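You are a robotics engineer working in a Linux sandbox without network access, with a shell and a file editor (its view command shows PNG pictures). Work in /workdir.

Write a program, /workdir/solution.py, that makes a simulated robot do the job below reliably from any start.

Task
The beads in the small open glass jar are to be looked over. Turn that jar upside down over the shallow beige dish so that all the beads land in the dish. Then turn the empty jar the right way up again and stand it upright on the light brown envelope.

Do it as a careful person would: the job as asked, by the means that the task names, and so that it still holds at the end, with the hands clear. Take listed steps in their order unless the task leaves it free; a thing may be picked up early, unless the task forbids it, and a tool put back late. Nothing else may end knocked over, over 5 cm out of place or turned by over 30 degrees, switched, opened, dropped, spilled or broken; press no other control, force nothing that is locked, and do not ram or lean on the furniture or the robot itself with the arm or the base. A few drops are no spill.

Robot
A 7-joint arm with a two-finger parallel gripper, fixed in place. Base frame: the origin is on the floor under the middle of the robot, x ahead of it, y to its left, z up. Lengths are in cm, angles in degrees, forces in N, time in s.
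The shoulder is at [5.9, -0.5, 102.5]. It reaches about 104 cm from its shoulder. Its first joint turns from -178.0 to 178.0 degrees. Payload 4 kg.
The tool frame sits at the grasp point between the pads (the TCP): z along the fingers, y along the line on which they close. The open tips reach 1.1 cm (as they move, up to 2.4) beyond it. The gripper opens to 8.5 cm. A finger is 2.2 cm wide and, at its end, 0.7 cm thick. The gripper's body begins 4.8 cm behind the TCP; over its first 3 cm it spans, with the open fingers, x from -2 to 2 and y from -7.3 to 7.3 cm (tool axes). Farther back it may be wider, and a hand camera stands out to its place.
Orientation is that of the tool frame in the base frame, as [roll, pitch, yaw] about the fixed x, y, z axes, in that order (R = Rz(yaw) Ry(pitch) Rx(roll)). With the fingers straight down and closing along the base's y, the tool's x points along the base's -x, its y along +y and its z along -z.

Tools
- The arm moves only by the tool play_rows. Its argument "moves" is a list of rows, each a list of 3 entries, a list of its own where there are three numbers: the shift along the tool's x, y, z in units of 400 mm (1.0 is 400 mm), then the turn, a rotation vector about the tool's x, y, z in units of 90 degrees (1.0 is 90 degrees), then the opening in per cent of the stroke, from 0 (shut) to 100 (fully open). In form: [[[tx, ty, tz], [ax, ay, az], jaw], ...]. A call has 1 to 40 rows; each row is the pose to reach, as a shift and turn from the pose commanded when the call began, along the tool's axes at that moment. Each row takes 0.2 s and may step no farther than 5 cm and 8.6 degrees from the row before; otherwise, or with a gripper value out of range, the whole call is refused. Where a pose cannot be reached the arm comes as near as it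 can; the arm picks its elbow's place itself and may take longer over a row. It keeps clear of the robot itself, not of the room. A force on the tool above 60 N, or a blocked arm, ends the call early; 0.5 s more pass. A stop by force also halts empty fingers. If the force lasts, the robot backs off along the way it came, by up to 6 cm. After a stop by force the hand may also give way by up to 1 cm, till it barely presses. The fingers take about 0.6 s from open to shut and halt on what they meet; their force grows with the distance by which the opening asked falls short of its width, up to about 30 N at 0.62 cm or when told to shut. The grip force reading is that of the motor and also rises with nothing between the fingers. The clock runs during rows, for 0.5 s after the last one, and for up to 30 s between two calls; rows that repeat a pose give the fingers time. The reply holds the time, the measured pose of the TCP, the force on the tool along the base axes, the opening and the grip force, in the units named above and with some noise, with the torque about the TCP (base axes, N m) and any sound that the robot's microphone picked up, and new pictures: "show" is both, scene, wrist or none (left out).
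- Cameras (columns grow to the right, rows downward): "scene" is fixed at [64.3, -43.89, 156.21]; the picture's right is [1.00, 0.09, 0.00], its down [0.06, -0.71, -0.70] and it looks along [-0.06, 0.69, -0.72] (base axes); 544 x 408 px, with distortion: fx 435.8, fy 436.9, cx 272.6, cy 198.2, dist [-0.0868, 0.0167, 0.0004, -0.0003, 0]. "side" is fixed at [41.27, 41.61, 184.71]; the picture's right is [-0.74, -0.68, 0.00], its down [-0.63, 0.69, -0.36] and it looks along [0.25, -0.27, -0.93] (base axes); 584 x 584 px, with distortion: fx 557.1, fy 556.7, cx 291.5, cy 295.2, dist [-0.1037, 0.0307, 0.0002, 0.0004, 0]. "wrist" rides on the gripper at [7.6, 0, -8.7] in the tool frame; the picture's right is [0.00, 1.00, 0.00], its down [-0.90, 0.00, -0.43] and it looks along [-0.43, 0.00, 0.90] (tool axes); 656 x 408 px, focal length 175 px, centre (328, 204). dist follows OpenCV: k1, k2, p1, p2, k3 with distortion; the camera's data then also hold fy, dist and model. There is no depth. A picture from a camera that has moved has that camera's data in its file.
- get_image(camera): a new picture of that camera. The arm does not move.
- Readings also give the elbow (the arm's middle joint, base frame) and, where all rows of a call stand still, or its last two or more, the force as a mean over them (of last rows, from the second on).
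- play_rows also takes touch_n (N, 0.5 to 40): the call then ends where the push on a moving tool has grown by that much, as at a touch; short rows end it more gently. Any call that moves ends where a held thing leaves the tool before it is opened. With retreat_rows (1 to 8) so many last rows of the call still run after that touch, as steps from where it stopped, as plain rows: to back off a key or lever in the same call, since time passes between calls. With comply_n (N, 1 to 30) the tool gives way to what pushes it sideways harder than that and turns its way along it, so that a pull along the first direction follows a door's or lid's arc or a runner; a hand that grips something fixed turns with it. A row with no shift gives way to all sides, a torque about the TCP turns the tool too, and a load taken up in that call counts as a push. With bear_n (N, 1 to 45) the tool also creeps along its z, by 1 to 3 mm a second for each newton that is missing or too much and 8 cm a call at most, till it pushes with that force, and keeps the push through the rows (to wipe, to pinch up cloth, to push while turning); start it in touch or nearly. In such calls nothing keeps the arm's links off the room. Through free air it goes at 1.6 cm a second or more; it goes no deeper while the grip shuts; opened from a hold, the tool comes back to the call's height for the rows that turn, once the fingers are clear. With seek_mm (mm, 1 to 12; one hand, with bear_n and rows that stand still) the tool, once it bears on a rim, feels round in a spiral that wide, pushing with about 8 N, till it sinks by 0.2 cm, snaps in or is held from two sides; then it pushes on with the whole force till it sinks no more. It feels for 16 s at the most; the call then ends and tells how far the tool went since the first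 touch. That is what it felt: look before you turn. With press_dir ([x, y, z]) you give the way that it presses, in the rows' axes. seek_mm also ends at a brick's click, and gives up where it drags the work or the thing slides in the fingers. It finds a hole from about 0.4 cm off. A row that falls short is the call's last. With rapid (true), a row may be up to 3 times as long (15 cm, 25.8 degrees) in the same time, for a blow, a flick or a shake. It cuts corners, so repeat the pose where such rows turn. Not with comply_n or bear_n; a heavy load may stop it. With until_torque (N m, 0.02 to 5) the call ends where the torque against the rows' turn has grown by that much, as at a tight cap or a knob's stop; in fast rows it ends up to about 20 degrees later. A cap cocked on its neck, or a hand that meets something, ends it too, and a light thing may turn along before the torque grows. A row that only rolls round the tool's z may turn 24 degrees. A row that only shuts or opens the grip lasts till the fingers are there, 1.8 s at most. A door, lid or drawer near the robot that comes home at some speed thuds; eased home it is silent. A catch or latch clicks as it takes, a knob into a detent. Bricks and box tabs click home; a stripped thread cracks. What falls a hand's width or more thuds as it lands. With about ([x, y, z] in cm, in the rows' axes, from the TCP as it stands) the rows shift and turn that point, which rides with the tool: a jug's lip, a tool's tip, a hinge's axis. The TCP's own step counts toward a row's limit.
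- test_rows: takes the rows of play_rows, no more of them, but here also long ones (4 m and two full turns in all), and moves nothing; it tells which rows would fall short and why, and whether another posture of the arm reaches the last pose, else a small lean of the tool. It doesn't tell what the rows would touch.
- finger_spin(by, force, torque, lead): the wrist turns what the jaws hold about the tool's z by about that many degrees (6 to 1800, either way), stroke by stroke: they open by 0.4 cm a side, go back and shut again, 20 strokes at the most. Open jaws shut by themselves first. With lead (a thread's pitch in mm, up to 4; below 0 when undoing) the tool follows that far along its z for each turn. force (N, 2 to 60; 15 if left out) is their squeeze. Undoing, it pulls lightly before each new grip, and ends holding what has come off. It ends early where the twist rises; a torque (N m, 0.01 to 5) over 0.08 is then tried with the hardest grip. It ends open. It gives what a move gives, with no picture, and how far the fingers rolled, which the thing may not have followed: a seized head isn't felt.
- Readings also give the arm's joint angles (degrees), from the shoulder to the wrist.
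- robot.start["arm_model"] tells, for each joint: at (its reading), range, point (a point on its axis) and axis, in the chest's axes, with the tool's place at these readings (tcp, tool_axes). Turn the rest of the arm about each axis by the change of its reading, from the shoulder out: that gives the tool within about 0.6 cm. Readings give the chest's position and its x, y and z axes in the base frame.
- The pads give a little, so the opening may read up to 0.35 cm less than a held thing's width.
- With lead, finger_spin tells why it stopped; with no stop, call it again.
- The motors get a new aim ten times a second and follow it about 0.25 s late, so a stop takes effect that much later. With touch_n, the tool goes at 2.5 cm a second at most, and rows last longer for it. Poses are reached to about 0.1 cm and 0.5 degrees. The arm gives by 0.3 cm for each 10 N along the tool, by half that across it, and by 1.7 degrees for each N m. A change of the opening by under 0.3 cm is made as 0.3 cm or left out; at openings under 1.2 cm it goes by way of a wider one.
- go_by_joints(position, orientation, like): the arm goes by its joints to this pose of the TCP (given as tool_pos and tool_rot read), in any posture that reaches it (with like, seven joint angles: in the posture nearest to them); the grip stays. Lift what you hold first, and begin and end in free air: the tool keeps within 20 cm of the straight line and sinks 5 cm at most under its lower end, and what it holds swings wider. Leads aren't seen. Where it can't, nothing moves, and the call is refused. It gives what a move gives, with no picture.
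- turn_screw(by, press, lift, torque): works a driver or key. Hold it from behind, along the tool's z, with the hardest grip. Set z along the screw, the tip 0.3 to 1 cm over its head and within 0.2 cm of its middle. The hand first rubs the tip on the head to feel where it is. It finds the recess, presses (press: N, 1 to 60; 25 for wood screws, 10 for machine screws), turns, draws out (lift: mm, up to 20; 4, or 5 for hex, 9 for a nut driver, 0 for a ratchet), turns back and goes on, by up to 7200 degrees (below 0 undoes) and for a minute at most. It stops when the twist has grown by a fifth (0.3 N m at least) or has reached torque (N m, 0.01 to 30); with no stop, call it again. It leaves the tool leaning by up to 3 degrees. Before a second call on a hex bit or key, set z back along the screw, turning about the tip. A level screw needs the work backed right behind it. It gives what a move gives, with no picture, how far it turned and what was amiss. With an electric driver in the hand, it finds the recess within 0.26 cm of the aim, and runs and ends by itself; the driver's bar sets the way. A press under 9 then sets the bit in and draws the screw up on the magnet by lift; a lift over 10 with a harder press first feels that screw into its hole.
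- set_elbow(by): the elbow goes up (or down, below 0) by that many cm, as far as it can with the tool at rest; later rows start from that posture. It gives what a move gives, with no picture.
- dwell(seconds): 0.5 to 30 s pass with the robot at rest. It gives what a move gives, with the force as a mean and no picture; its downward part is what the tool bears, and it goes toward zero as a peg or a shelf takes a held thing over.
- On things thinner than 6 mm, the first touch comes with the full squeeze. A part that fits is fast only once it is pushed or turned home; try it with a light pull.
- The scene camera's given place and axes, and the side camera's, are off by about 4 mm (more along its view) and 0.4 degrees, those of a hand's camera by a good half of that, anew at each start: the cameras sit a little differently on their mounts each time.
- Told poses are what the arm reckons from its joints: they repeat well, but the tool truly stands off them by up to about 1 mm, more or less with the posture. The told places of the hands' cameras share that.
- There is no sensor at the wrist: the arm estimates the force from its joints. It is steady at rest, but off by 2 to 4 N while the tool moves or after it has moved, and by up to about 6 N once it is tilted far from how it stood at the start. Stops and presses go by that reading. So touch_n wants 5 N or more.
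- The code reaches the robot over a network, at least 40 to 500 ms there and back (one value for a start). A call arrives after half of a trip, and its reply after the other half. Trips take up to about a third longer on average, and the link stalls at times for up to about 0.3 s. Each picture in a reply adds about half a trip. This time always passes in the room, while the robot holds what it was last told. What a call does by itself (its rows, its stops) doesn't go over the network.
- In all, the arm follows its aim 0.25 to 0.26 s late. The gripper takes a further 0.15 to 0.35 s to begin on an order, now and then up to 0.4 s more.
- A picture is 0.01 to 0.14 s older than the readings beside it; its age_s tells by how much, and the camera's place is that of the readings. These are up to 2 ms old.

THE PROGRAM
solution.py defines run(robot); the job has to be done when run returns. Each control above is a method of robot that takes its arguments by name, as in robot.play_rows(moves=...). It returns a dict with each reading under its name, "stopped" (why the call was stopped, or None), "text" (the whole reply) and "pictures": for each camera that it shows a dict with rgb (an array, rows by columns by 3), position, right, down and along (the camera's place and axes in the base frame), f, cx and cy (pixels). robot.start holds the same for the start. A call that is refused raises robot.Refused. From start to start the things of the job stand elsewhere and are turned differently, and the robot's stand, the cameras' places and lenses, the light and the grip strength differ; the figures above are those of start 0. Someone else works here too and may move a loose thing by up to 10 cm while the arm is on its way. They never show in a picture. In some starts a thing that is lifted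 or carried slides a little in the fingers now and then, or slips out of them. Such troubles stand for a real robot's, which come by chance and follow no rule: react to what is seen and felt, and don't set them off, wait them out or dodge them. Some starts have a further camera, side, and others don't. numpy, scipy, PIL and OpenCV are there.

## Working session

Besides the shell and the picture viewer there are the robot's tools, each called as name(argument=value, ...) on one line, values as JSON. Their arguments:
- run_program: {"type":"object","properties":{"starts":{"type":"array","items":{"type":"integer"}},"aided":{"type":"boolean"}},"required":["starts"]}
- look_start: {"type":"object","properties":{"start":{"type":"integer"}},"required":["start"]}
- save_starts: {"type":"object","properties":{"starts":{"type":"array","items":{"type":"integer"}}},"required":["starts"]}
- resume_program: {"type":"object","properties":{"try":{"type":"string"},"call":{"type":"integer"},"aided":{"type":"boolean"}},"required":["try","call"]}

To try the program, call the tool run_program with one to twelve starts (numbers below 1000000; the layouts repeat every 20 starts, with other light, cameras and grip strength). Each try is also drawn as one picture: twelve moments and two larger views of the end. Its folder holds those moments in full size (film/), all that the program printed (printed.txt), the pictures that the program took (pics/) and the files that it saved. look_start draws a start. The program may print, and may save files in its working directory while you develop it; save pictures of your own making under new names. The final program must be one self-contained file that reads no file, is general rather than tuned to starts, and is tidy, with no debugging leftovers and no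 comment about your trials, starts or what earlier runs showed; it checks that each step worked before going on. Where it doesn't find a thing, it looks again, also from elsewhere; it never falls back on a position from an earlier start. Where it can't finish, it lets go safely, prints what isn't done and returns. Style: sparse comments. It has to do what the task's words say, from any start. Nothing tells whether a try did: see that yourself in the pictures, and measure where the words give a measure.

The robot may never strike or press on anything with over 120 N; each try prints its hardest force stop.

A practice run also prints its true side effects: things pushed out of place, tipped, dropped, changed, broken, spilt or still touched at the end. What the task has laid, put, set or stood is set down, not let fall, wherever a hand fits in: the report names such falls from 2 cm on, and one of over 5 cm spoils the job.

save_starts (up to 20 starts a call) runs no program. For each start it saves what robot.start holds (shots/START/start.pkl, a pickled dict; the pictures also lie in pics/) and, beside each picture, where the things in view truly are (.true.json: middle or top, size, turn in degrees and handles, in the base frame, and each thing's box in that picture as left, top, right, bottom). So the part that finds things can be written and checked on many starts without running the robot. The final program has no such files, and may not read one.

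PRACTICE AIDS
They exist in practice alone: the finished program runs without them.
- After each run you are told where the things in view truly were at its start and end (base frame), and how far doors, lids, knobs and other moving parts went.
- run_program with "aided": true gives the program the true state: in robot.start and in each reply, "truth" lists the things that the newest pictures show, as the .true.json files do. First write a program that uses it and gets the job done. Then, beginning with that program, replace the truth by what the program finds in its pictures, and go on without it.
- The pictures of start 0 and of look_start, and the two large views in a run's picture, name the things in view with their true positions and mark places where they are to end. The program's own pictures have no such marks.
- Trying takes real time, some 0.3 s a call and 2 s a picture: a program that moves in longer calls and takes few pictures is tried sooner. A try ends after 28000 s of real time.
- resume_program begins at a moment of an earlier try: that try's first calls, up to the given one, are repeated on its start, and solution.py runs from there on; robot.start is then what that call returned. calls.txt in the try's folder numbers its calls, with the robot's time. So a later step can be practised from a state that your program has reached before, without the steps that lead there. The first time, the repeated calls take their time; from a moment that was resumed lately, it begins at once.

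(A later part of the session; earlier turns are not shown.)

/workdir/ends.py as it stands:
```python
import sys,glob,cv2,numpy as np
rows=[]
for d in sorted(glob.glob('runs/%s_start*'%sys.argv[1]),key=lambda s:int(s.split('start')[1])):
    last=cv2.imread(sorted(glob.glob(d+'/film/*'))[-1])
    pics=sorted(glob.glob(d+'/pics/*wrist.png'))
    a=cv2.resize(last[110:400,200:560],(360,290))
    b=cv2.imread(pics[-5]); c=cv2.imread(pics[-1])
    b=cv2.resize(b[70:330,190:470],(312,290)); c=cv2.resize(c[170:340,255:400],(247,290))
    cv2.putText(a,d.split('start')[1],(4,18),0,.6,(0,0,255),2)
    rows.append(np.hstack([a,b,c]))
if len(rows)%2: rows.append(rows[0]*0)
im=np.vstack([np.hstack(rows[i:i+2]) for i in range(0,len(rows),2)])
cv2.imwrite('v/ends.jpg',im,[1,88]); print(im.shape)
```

View /workdir/v/ends.jpg

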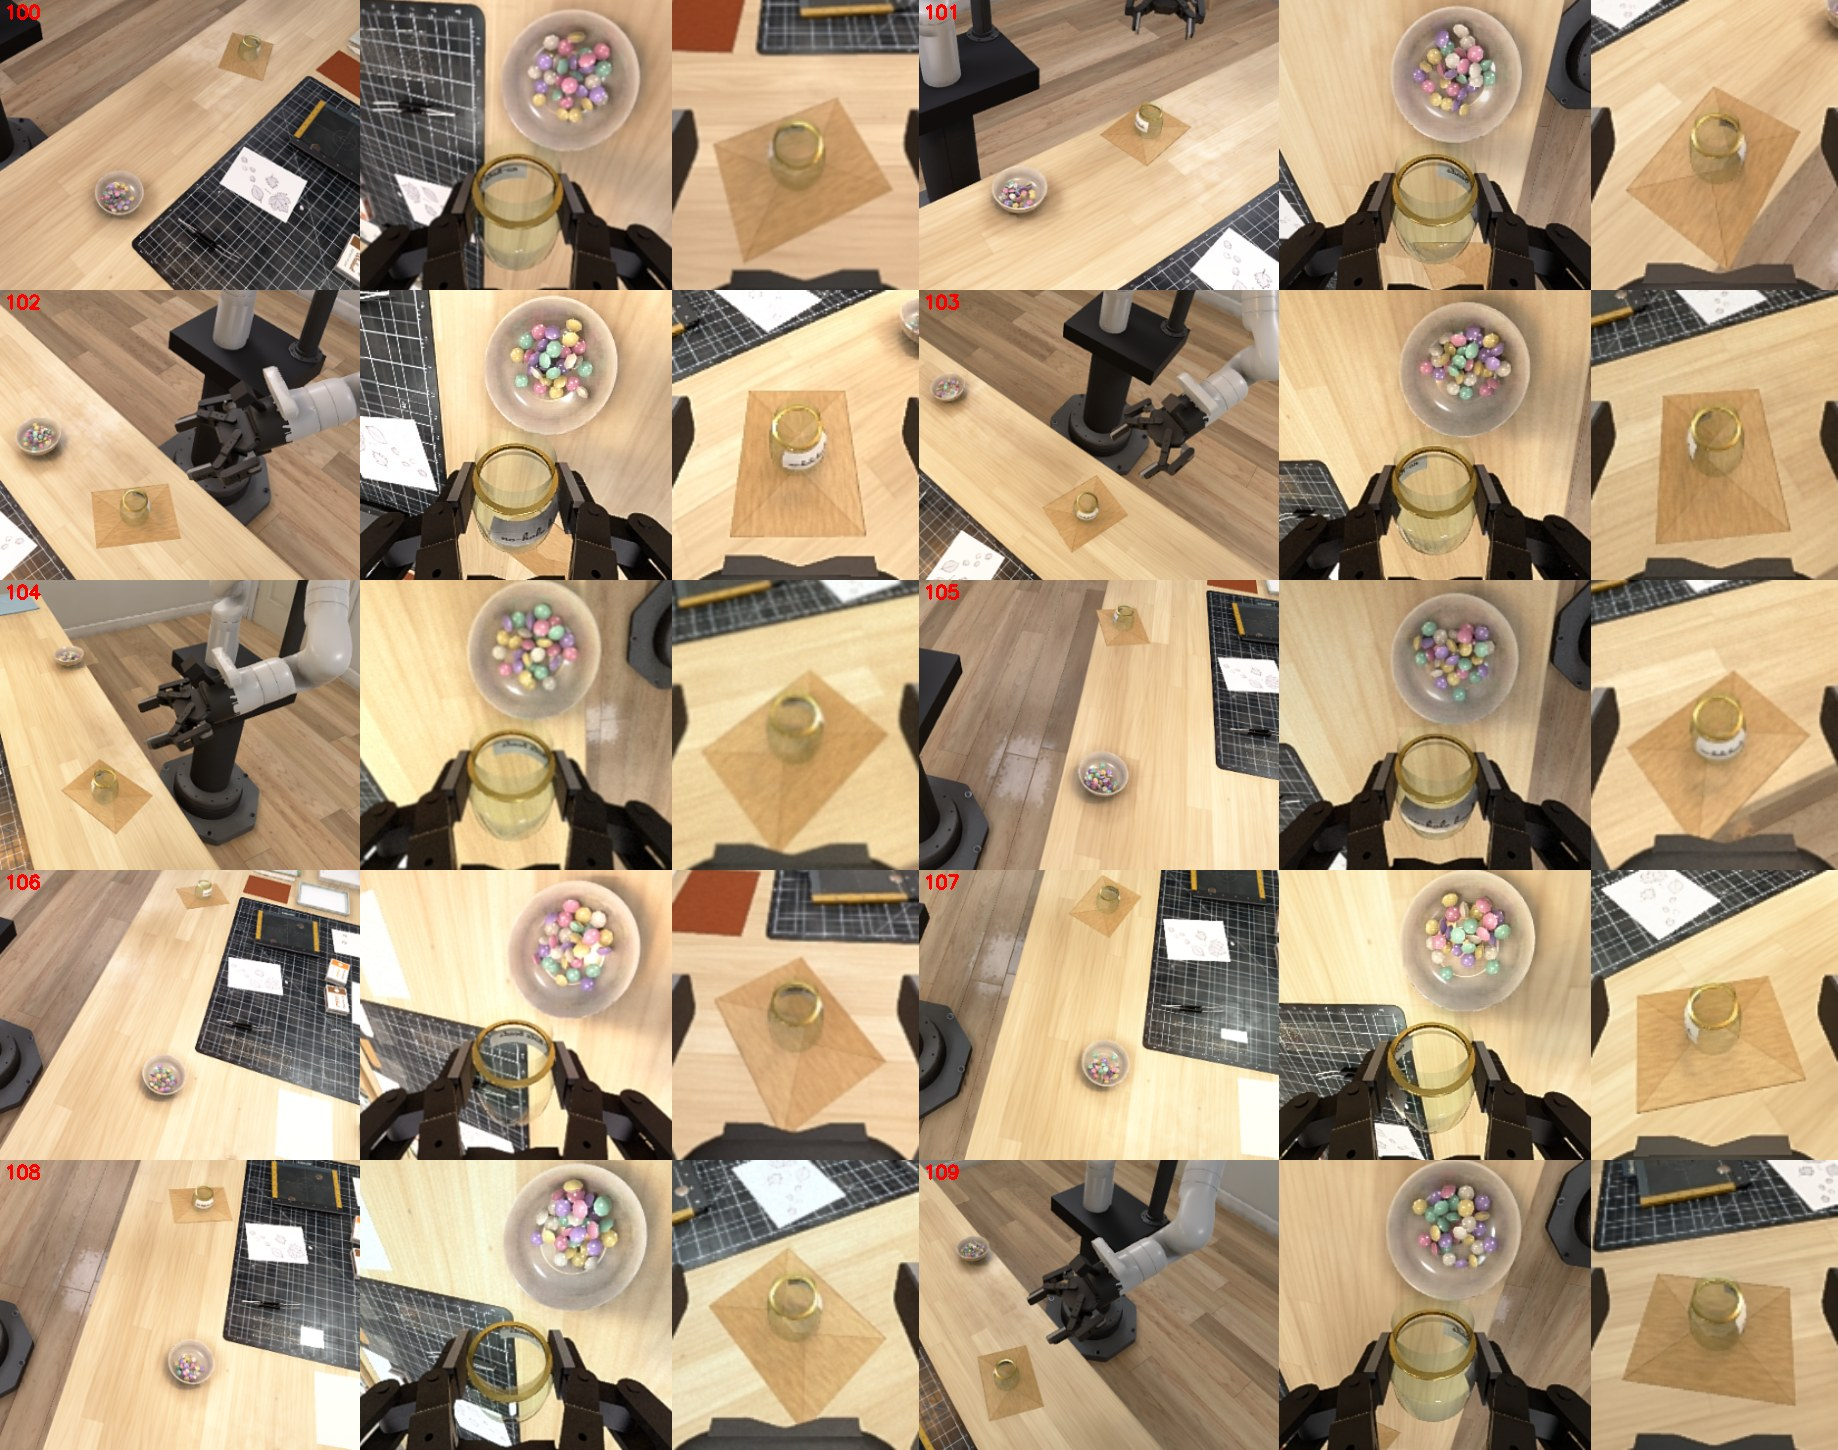

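run_program(starts=[110,111,112,113,114,115,116,117,118,119,5231,70412])

```text
start 110: the program ran to its end; ended at 76 s after 44 calls; force stops 0; side effects: none; picture: runs/013_start110/film.png
truly, at the start (base frame, cm): bead jar middle [58.4, 33.1, 83.1], turned 166.0 degrees; scrap dish middle [66.1, -1.7, 81.5], turned 52.0 degrees; kraft envelope middle [67.8, 48.2, 80.0], turned -77.0 degrees
truly, at the end (base frame, cm): bead jar middle [67.4, 48.3, 83.2], turned -166.0 degrees; scrap dish middle [66.1, -1.7, 81.5], turned 52.0 degrees; kraft envelope middle [67.8, 48.2, 80.0], turned -77.0 degrees; rust card base middle [91.5, 62.5, 80.0], turned -93.0 degrees; big acorn mask middle [87.2, 22.5, 80.2], turned -80.0 degrees; round magnet middle [96.0, 35.4, 81.0], turned 90.0 degrees; clear press lid middle [99.5, 41.4, 81.4], turned to -0.0 degrees (shut 0.0, open 180.0); slim acorn mask middle [89.7, 21.8, 80.2], turned -80.0 degrees; stamp press middle [99.5, 40.7, 80.9], turned -86.0 degrees; bone folder middle [92.6, 71.2, 80.3], turned -2.0 degrees
truly, parts that move: clear press lid turns from 0 (shut) to 180 (open) degrees: -0 at the start, -0 to -0 on the way, -0 at the end; tweezers leg turns from 0 (shut) to 4 (open) degrees: -0 at the start, -0 to -0 on the way, -0 at the end
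Done.

start 111: the program ran to its end; ended at 77 s after 44 calls; force stops 0; side effects: none; picture: runs/013_start111/film.png
truly, at the start (base frame, cm): bead jar middle [77.5, 37.9, 83.1], turned -32.0 degrees; scrap dish middle [61.5, 11.1, 81.5], turned -111.0 degrees; kraft envelope middle [68.1, 57.0, 80.0], turned 49.0 degrees
truly, at the end (base frame, cm): bead jar middle [68.2, 56.6, 83.2], turned -14.0 degrees; scrap dish middle [61.5, 11.1, 81.5], turned -111.0 degrees; kraft envelope middle [68.1, 57.0, 80.0], turned 49.0 degrees; rust card base middle [91.5, 67.5, 80.0], turned -93.0 degrees; round magnet middle [96.0, 40.4, 81.0], turned 90.0 degrees; big acorn mask middle [87.2, 27.5, 80.2], turned -80.0 degrees; bone folder middle [92.6, 76.2, 80.3], turned -2.0 degrees; clear press lid middle [99.5, 46.4, 81.4], turned to -0.0 degrees (shut 0.0, open 180.0); stamp press middle [99.5, 45.7, 80.9], turned -86.0 degrees; slim acorn mask middle [89.7, 26.8, 80.2], turned -80.0 degrees
truly, parts that move: clear press lid turns from 0 (shut) to 180 (open) degrees: -0 at the start, -0 to -0 on the way, -0 at the end; tweezers leg turns from 0 (shut) to 4 (open) degrees: -0 at the start, -0 to -0 on the way, -0 at the end
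Done.

start 112: the program ran to its end; ended at 77 s after 46 calls; force stops 0; side effects: none; picture: runs/013_start112/film.png
truly, at the start (base frame, cm): bead jar middle [48.2, 23.1, 83.1], turned 76.0 degrees; scrap dish middle [49.5, 8.1, 81.5], turned -66.0 degrees; kraft envelope middle [58.0, 48.2, 80.0], turned 65.0 degrees
truly, at the end (base frame, cm): bead jar middle [58.1, 48.2, 83.2], turned 117.0 degrees; scrap dish middle [49.5, 8.1, 81.5], turned -66.0 degrees; kraft envelope middle [58.0, 48.2, 80.0], turned 65.0 degrees; big acorn mask middle [77.2, 27.5, 80.2], turned -80.0 degrees; round magnet middle [86.0, 40.4, 81.0], turned 90.0 degrees; rust card base middle [81.5, 67.5, 80.0], turned -93.0 degrees; slim acorn mask middle [79.7, 26.8, 80.2], turned -80.0 degrees; clear press lid middle [89.5, 46.4, 81.4], turned to -0.0 degrees (shut 0.0, open 180.0); round acorn mask middle [80.9, 25.1, 80.2], turned -80.0 degrees; stamp press middle [89.5, 45.7, 80.9], turned -86.0 degrees; leaf card middle [83.0, 26.1, 80.2], turned -80.0 degrees; birch leaf mask middle [84.0, 27.2, 80.2], turned -80.0 degrees
truly, parts that move: tweezers leg turns from 0 (shut) to 4 (open) degrees: -0 at the start, -0 to -0 on the way, -0 at the end; clear press lid turns from 0 (shut) to 180 (open) degrees: -0 at the start, -0 to -0 on the way, -0 at the end
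Done.

start 113: the program ran to its end; ended at 85 s after 44 calls; force stops 0; side effects: none; picture: runs/013_start113/film.png
truly, at the start (base frame, cm): bead jar middle [47.0, 16.2, 83.1], turned -178.0 degrees; scrap dish middle [56.6, -2.4, 81.5], turned -137.0 degrees; kraft envelope middle [55.3, 41.4, 80.0], turned -144.0 degrees
truly, at the end (base frame, cm): bead jar middle [55.6, 41.2, 83.2], turned -140.0 degrees; scrap dish middle [56.6, -2.4, 81.5], turned -137.0 degrees; kraft envelope middle [55.3, 41.4, 80.0], turned -144.0 degrees; big acorn mask middle [77.2, 27.5, 80.2], turned -80.0 degrees; slim acorn mask middle [79.7, 26.8, 80.2], turned -80.0 degrees; round acorn mask middle [80.9, 25.1, 80.2], turned -80.0 degrees; leaf card middle [83.0, 26.1, 80.2], turned -80.0 degrees; birch leaf mask middle [84.0, 27.2, 80.2], turned -80.0 degrees; beech leaf mask middle [83.4, 23.2, 80.2], turned -80.0 degrees; clear press lid middle [89.5, 46.4, 81.4], turned to -0.0 degrees (shut 0.0, open 180.0); rust card base middle [81.5, 67.5, 80.0], turned -93.0 degrees
truly, parts that move: tweezers leg turns from 0 (shut) to 4 (open) degrees: -0 at the start, -0 to -0 on the way, -0 at the end; clear press lid turns from 0 (shut) to 180 (open) degrees: -0 at the start, -0 to -0 on the way, -0 at the end
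Done.

start 114: the program ran to its end; ended at 88 s after 44 calls; force stops 0; side effects: none; picture: runs/013_start114/film.png
truly, at the start (base frame, cm): bead jar middle [63.4, 12.0, 83.1], turned -131.0 degrees; scrap dish middle [74.3, 5.8, 81.5], turned 79.0 degrees; kraft envelope middle [65.6, 34.2, 80.0], turned 20.0 degrees
truly, at the end (base frame, cm): bead jar middle [65.6, 34.1, 83.2], turned -96.0 degrees; scrap dish middle [74.3, 5.8, 81.5], turned 79.0 degrees; kraft envelope middle [65.6, 34.2, 80.0], turned 19.0 degrees; big acorn mask middle [87.2, 27.5, 80.2], turned -80.0 degrees; slim acorn mask middle [89.7, 26.8, 80.2], turned -80.0 degrees; round acorn mask middle [90.9, 25.1, 80.2], turned -80.0 degrees; leaf card middle [93.0, 26.1, 80.2], turned -80.0 degrees; birch leaf mask middle [94.0, 27.2, 80.2], turned -80.0 degrees; round magnet middle [96.0, 40.4, 81.0], turned 90.0 degrees; beech leaf mask middle [93.4, 23.2, 80.2], turned -80.0 degrees; maple leaf mask middle [97.6, 24.8, 80.2], turned -80.0 degrees
truly, parts that move: tweezers leg turns from 0 (shut) to 4 (open) degrees: -0 at the start, -0 to -0 on the way, -0 at the end; clear press lid turns from 0 (shut) to 180 (open) degrees: -0 at the start, -0 to -0 on the way, -0 at the end
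Done.

start 115: the program ran to its end; ended at 82 s after 44 calls; force stops 0; side effects: none; picture: runs/013_start115/film.png
truly, at the start (base frame, cm): bead jar middle [63.1, 27.5, 83.1], turned 49.0 degrees; scrap dish middle [60.1, -4.5, 81.5], turned 152.0 degrees; kraft envelope middle [66.6, 50.7, 80.0], turned 96.0 degrees
truly, at the end (base frame, cm): bead jar middle [66.5, 50.8, 83.2], turned 81.0 degrees; scrap dish middle [60.1, -4.5, 81.5], turned 152.0 degrees; kraft envelope middle [66.6, 50.7, 80.0], turned 96.0 degrees; rust card base middle [86.5, 67.5, 80.0], turned -93.0 degrees; big acorn mask middle [82.2, 27.5, 80.2], turned -80.0 degrees; round magnet middle [91.0, 40.4, 81.0], turned 90.0 degrees; slim acorn mask middle [84.7, 26.8, 80.2], turned -80.0 degrees; clear press lid middle [94.5, 46.4, 81.4], turned to -0.0 degrees (shut 0.0, open 180.0); stamp press middle [94.5, 45.7, 80.9], turned -86.0 degrees; round acorn mask middle [85.9, 25.1, 80.2], turned -80.0 degrees; leaf card middle [88.0, 26.1, 80.2], turned -80.0 degrees; birch leaf mask middle [89.0, 27.2, 80.2], turned -80.0 degrees; round magnet middle [98.1, 50.5, 81.0], turned -90.0 degrees; bone folder middle [87.6, 76.2, 80.3], turned -2.0 degrees; beech leaf mask middle [88.4, 23.2, 80.2], turned -80.0 degrees
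truly, parts that move: tweezers leg turns from 0 (shut) to 4 (open) degrees: -0 at the start, -0 to -0 on the way, -0 at the end; clear press lid turns from 0 (shut) to 180 (open) degrees: -0 at the start, -0 to -0 on the way, -0 at the end
Done.

start 116: the program ran to its end; ended at 81 s after 44 calls; force stops 0; side effects: none; picture: runs/013_start116/film.png
truly, at the start (base frame, cm): bead jar middle [62.9, 3.7, 83.1], turned -162.0 degrees; scrap dish middle [61.3, -9.8, 81.5], turned -34.0 degrees; kraft envelope middle [65.2, 21.0, 80.0], turned 151.0 degrees
truly, at the end (base frame, cm): bead jar middle [65.2, 21.2, 83.2], turned -138.0 degrees; scrap dish middle [61.3, -9.8, 81.5], turned -34.0 degrees; kraft envelope middle [65.2, 21.0, 80.0], turned 151.0 degrees; big acorn mask middle [82.2, 17.5, 80.2], turned -80.0 degrees; slim acorn mask middle [84.7, 16.8, 80.2], turned -80.0 degrees; round acorn mask middle [85.9, 15.1, 80.2], turned -80.0 degrees; leaf card middle [88.0, 16.1, 80.2], turned -80.0 degrees; birch leaf mask middle [89.0, 17.2, 80.2], turned -80.0 degrees; round magnet middle [91.0, 30.4, 81.0], turned 90.0 degrees; beech leaf mask middle [88.4, 13.2, 80.2], turned -80.0 degrees; maple leaf mask middle [92.6, 14.8, 80.2], turned -80.0 degrees; clear press lid middle [94.5, 36.4, 81.4], turned to -0.0 degrees (shut 0.0, open 180.0); stamp press middle [94.5, 35.8, 80.9], turned -86.0 degrees; small acorn mask middle [96.2, 16.8, 80.2], turned -115.0 degrees; tweezers leg middle [87.3, -1.1, 80.7], turned to -0.0 degrees (shut 0.0, open 4.0); bent tweezers middle [87.7, -1.7, 81.0], turned 7.0 degrees
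truly, parts that move: tweezers leg turns from 0 (shut) to 4 (open) degrees: -0 at the start, -0 to -0 on the way, -0 at the end; clear press lid turns from 0 (shut) to 180 (open) degrees: -0 at the start, -0 to -0 on the way, -0 at the end
Done.

start 117: the program ran to its end; ended at 75 s after 44 calls; force stops 0; side effects: none; picture: runs/013_start117/film.png
truly, at the start (base frame, cm): bead jar middle [60.5, 17.9, 83.1], turned -119.0 degrees; scrap dish middle [69.4, -15.7, 81.5], turned 148.0 degrees; kraft envelope middle [65.5, 33.4, 80.0], turned 124.0 degrees
truly, at the end (base frame, cm): bead jar middle [65.6, 33.6, 83.2], turned -94.0 degrees; scrap dish middle [69.4, -15.7, 81.5], turned 148.0 degrees; kraft envelope middle [65.5, 33.4, 80.0], turned 124.0 degrees; big acorn mask middle [82.2, 22.5, 80.2], turned -80.0 degrees; slim acorn mask middle [84.7, 21.8, 80.2], turned -80.0 degrees; round acorn mask middle [85.9, 20.1, 80.2], turned -80.0 degrees; round magnet middle [91.0, 35.4, 81.0], turned 90.0 degrees; leaf card middle [88.0, 21.1, 80.2], turned -80.0 degrees; birch leaf mask middle [89.0, 22.2, 80.2], turned -80.0 degrees; beech leaf mask middle [88.4, 18.2, 80.2], turned -80.0 degrees; clear press lid middle [94.5, 41.4, 81.4], turned to -0.0 degrees (shut 0.0, open 180.0); stamp press middle [94.5, 40.7, 80.9], turned -86.0 degrees; maple leaf mask middle [92.6, 19.8, 80.2], turned -80.0 degrees; rust card base middle [86.5, 62.5, 80.0], turned -93.0 degrees; round magnet middle [98.1, 45.5, 81.0], turned -90.0 degrees; small acorn mask middle [96.2, 21.7, 80.2], turned -115.0 degrees
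truly, parts that move: tweezers leg turns from 0 (shut) to 4 (open) degrees: -0 at the start, -0 to -0 on the way, -0 at the end; clear press lid turns from 0 (shut) to 180 (open) degrees: -0 at the start, -0 to -0 on the way, -0 at the end
Done.

start 118: the program ran to its end; ended at 78 s after 44 calls; force stops 0; side effects: none; picture: runs/013_start118/film.png
truly, at the start (base frame, cm): bead jar middle [67.5, 11.6, 83.1], turned 27.0 degrees; scrap dish middle [60.7, -12.4, 81.5], turned 81.0 degrees; kraft envelope middle [67.9, 37.5, 80.0], turned 46.0 degrees
truly, at the end (base frame, cm): bead jar middle [68.0, 37.5, 83.2], turned 59.0 degrees; scrap dish middle [60.7, -12.4, 81.5], turned 81.0 degrees; kraft envelope middle [67.9, 37.5, 80.0], turned 46.0 degrees; big acorn mask middle [87.2, 22.5, 80.2], turned -80.0 degrees; round magnet middle [96.0, 35.4, 81.0], turned 90.0 degrees; round acorn mask middle [90.9, 20.1, 80.2], turned -80.0 degrees; leaf card middle [93.0, 21.1, 80.2], turned -80.0 degrees; birch leaf mask middle [94.0, 22.2, 80.2], turned -80.0 degrees; clear press lid middle [99.5, 41.4, 81.4], turned to -0.0 degrees (shut 0.0, open 180.0); rust card base middle [91.5, 62.5, 80.0], turned -93.0 degrees; stamp press middle [99.5, 40.8, 80.9], turned -86.0 degrees; beech leaf mask middle [93.4, 18.2, 80.2], turned -80.0 degrees
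truly, parts that move: tweezers leg turns from 0 (shut) to 4 (open) degrees: -0 at the start, -0 to -0 on the way, -0 at the end; clear press lid turns from 0 (shut) to 180 (open) degrees: -0 at the start, -0 to -0 on the way, -0 at the end
Done.

start 119: the program ran to its end; ended at 94 s after 59 calls; force stops 0; side effects: none; picture: runs/013_start119/film.png
truly, at the start (base frame, cm): bead jar middle [66.4, 23.6, 83.1], turned 50.0 degrees; scrap dish middle [69.3, -7.4, 81.5], turned -5.0 degrees; kraft envelope middle [72.3, 39.9, 80.0], turned -26.0 degrees
truly, at the end (base frame, cm): bead jar middle [72.2, 40.0, 83.2], turned 37.0 degrees; scrap dish middle [69.3, -7.4, 81.5], turned -5.0 degrees; kraft envelope middle [72.3, 39.9, 80.0], turned -26.0 degrees; big acorn mask middle [87.2, 22.5, 80.2], turned -80.0 degrees; round magnet middle [96.0, 35.4, 81.0], turned 90.0 degrees; round acorn mask middle [90.9, 20.1, 80.2], turned -80.0 degrees; clear press lid middle [99.5, 41.4, 81.4], turned to -0.0 degrees (shut 0.0, open 180.0); rust card base middle [91.5, 62.5, 80.0], turned -93.0 degrees; stamp press middle [99.5, 40.7, 80.9], turned -86.0 degrees; leaf card middle [93.0, 21.1, 80.2], turned -80.0 degrees; birch leaf mask middle [94.0, 22.2, 80.2], turned -80.0 degrees; beech leaf mask middle [93.4, 18.2, 80.2], turned -80.0 degrees; round magnet middle [103.1, 45.5, 81.0], turned -90.0 degrees; maple leaf mask middle [97.6, 19.8, 80.2], turned -80.0 degrees
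truly, parts that move: tweezers leg turns from 0 (shut) to 4 (open) degrees: -0 at the start, -0 to -0 on the way, -0 at the end; clear press lid turns from 0 (shut) to 180 (open) degrees: -0 at the start, -0 to -0 on the way, -0 at the end
Trouble: the jar slipped out of the fingers
Done.

start 5231: the program ran to its end; ended at 77 s after 44 calls; force stops 0; side effects: none; picture: runs/013_start5231/film.png
truly, at the start (base frame, cm): bead jar middle [77.5, 37.9, 83.1], turned -32.0 degrees; scrap dish middle [61.5, 11.1, 81.5], turned -111.0 degrees; kraft envelope middle [68.1, 57.0, 80.0], turned 49.0 degrees
truly, at the end (base frame, cm): bead jar middle [68.2, 57.0, 83.2], turned -13.0 degrees; scrap dish middle [61.5, 11.1, 81.5], turned -111.0 degrees; kraft envelope middle [68.1, 57.0, 80.0], turned 49.0 degrees; rust card base middle [91.5, 67.5, 80.0], turned -93.0 degrees; round magnet middle [96.0, 40.4, 81.0], turned 90.0 degrees; bone folder middle [92.6, 76.2, 80.3], turned -2.0 degrees; big acorn mask middle [87.2, 27.5, 80.2], turned -80.0 degrees; clear press lid middle [99.5, 46.4, 81.4], turned to -0.0 degrees (shut 0.0, open 180.0); stamp press middle [99.5, 45.7, 80.9], turned -86.0 degrees
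truly, parts that move: clear press lid turns from 0 (shut) to 180 (open) degrees: -0 at the start, -0 to -0 on the way, -0 at the end; tweezers leg turns from 0 (shut) to 4 (open) degrees: -0 at the start, -0 to -0 on the way, -0 at the end
Done.

start 70412: the program ran to its end; ended at 76 s after 44 calls; force stops 0; side effects: none; picture: runs/013_start70412/film.png
truly, at the start (base frame, cm): bead jar middle [48.2, 23.1, 83.1], turned 76.0 degrees; scrap dish middle [49.5, 8.1, 81.5], turned -66.0 degrees; kraft envelope middle [58.0, 48.2, 80.0], turned 65.0 degrees
truly, at the end (base frame, cm): bead jar middle [58.3, 48.1, 83.2], turned 116.0 degrees; scrap dish middle [49.5, 8.1, 81.5], turned -66.0 degrees; kraft envelope middle [58.0, 48.2, 80.0], turned 65.0 degrees; big acorn mask middle [77.2, 27.5, 80.2], turned -80.0 degrees; round magnet middle [86.0, 40.4, 81.0], turned 90.0 degrees; rust card base middle [81.5, 67.5, 80.0], turned -93.0 degrees; slim acorn mask middle [79.7, 26.8, 80.2], turned -80.0 degrees; clear press lid middle [89.5, 46.4, 81.4], turned to -0.0 degrees (shut 0.0, open 180.0); round acorn mask middle [80.9, 25.1, 80.2], turned -80.0 degrees; stamp press middle [89.5, 45.7, 80.9], turned -86.0 degrees; leaf card middle [83.0, 26.1, 80.2], turned -80.0 degrees; birch leaf mask middle [84.0, 27.2, 80.2], turned -80.0 degrees
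truly, parts that move: tweezers leg turns from 0 (shut) to 4 (open) degrees: -0 at the start, -0 to -0 on the way, -0 at the end; clear press lid turns from 0 (shut) to 180 (open) degrees: -0 at the start, -0 to -0 on the way, -0 at the end
Done.
```

```bash
cd /workdir && python ends.py 013
```

```text
(1740, 1838, 3)
```

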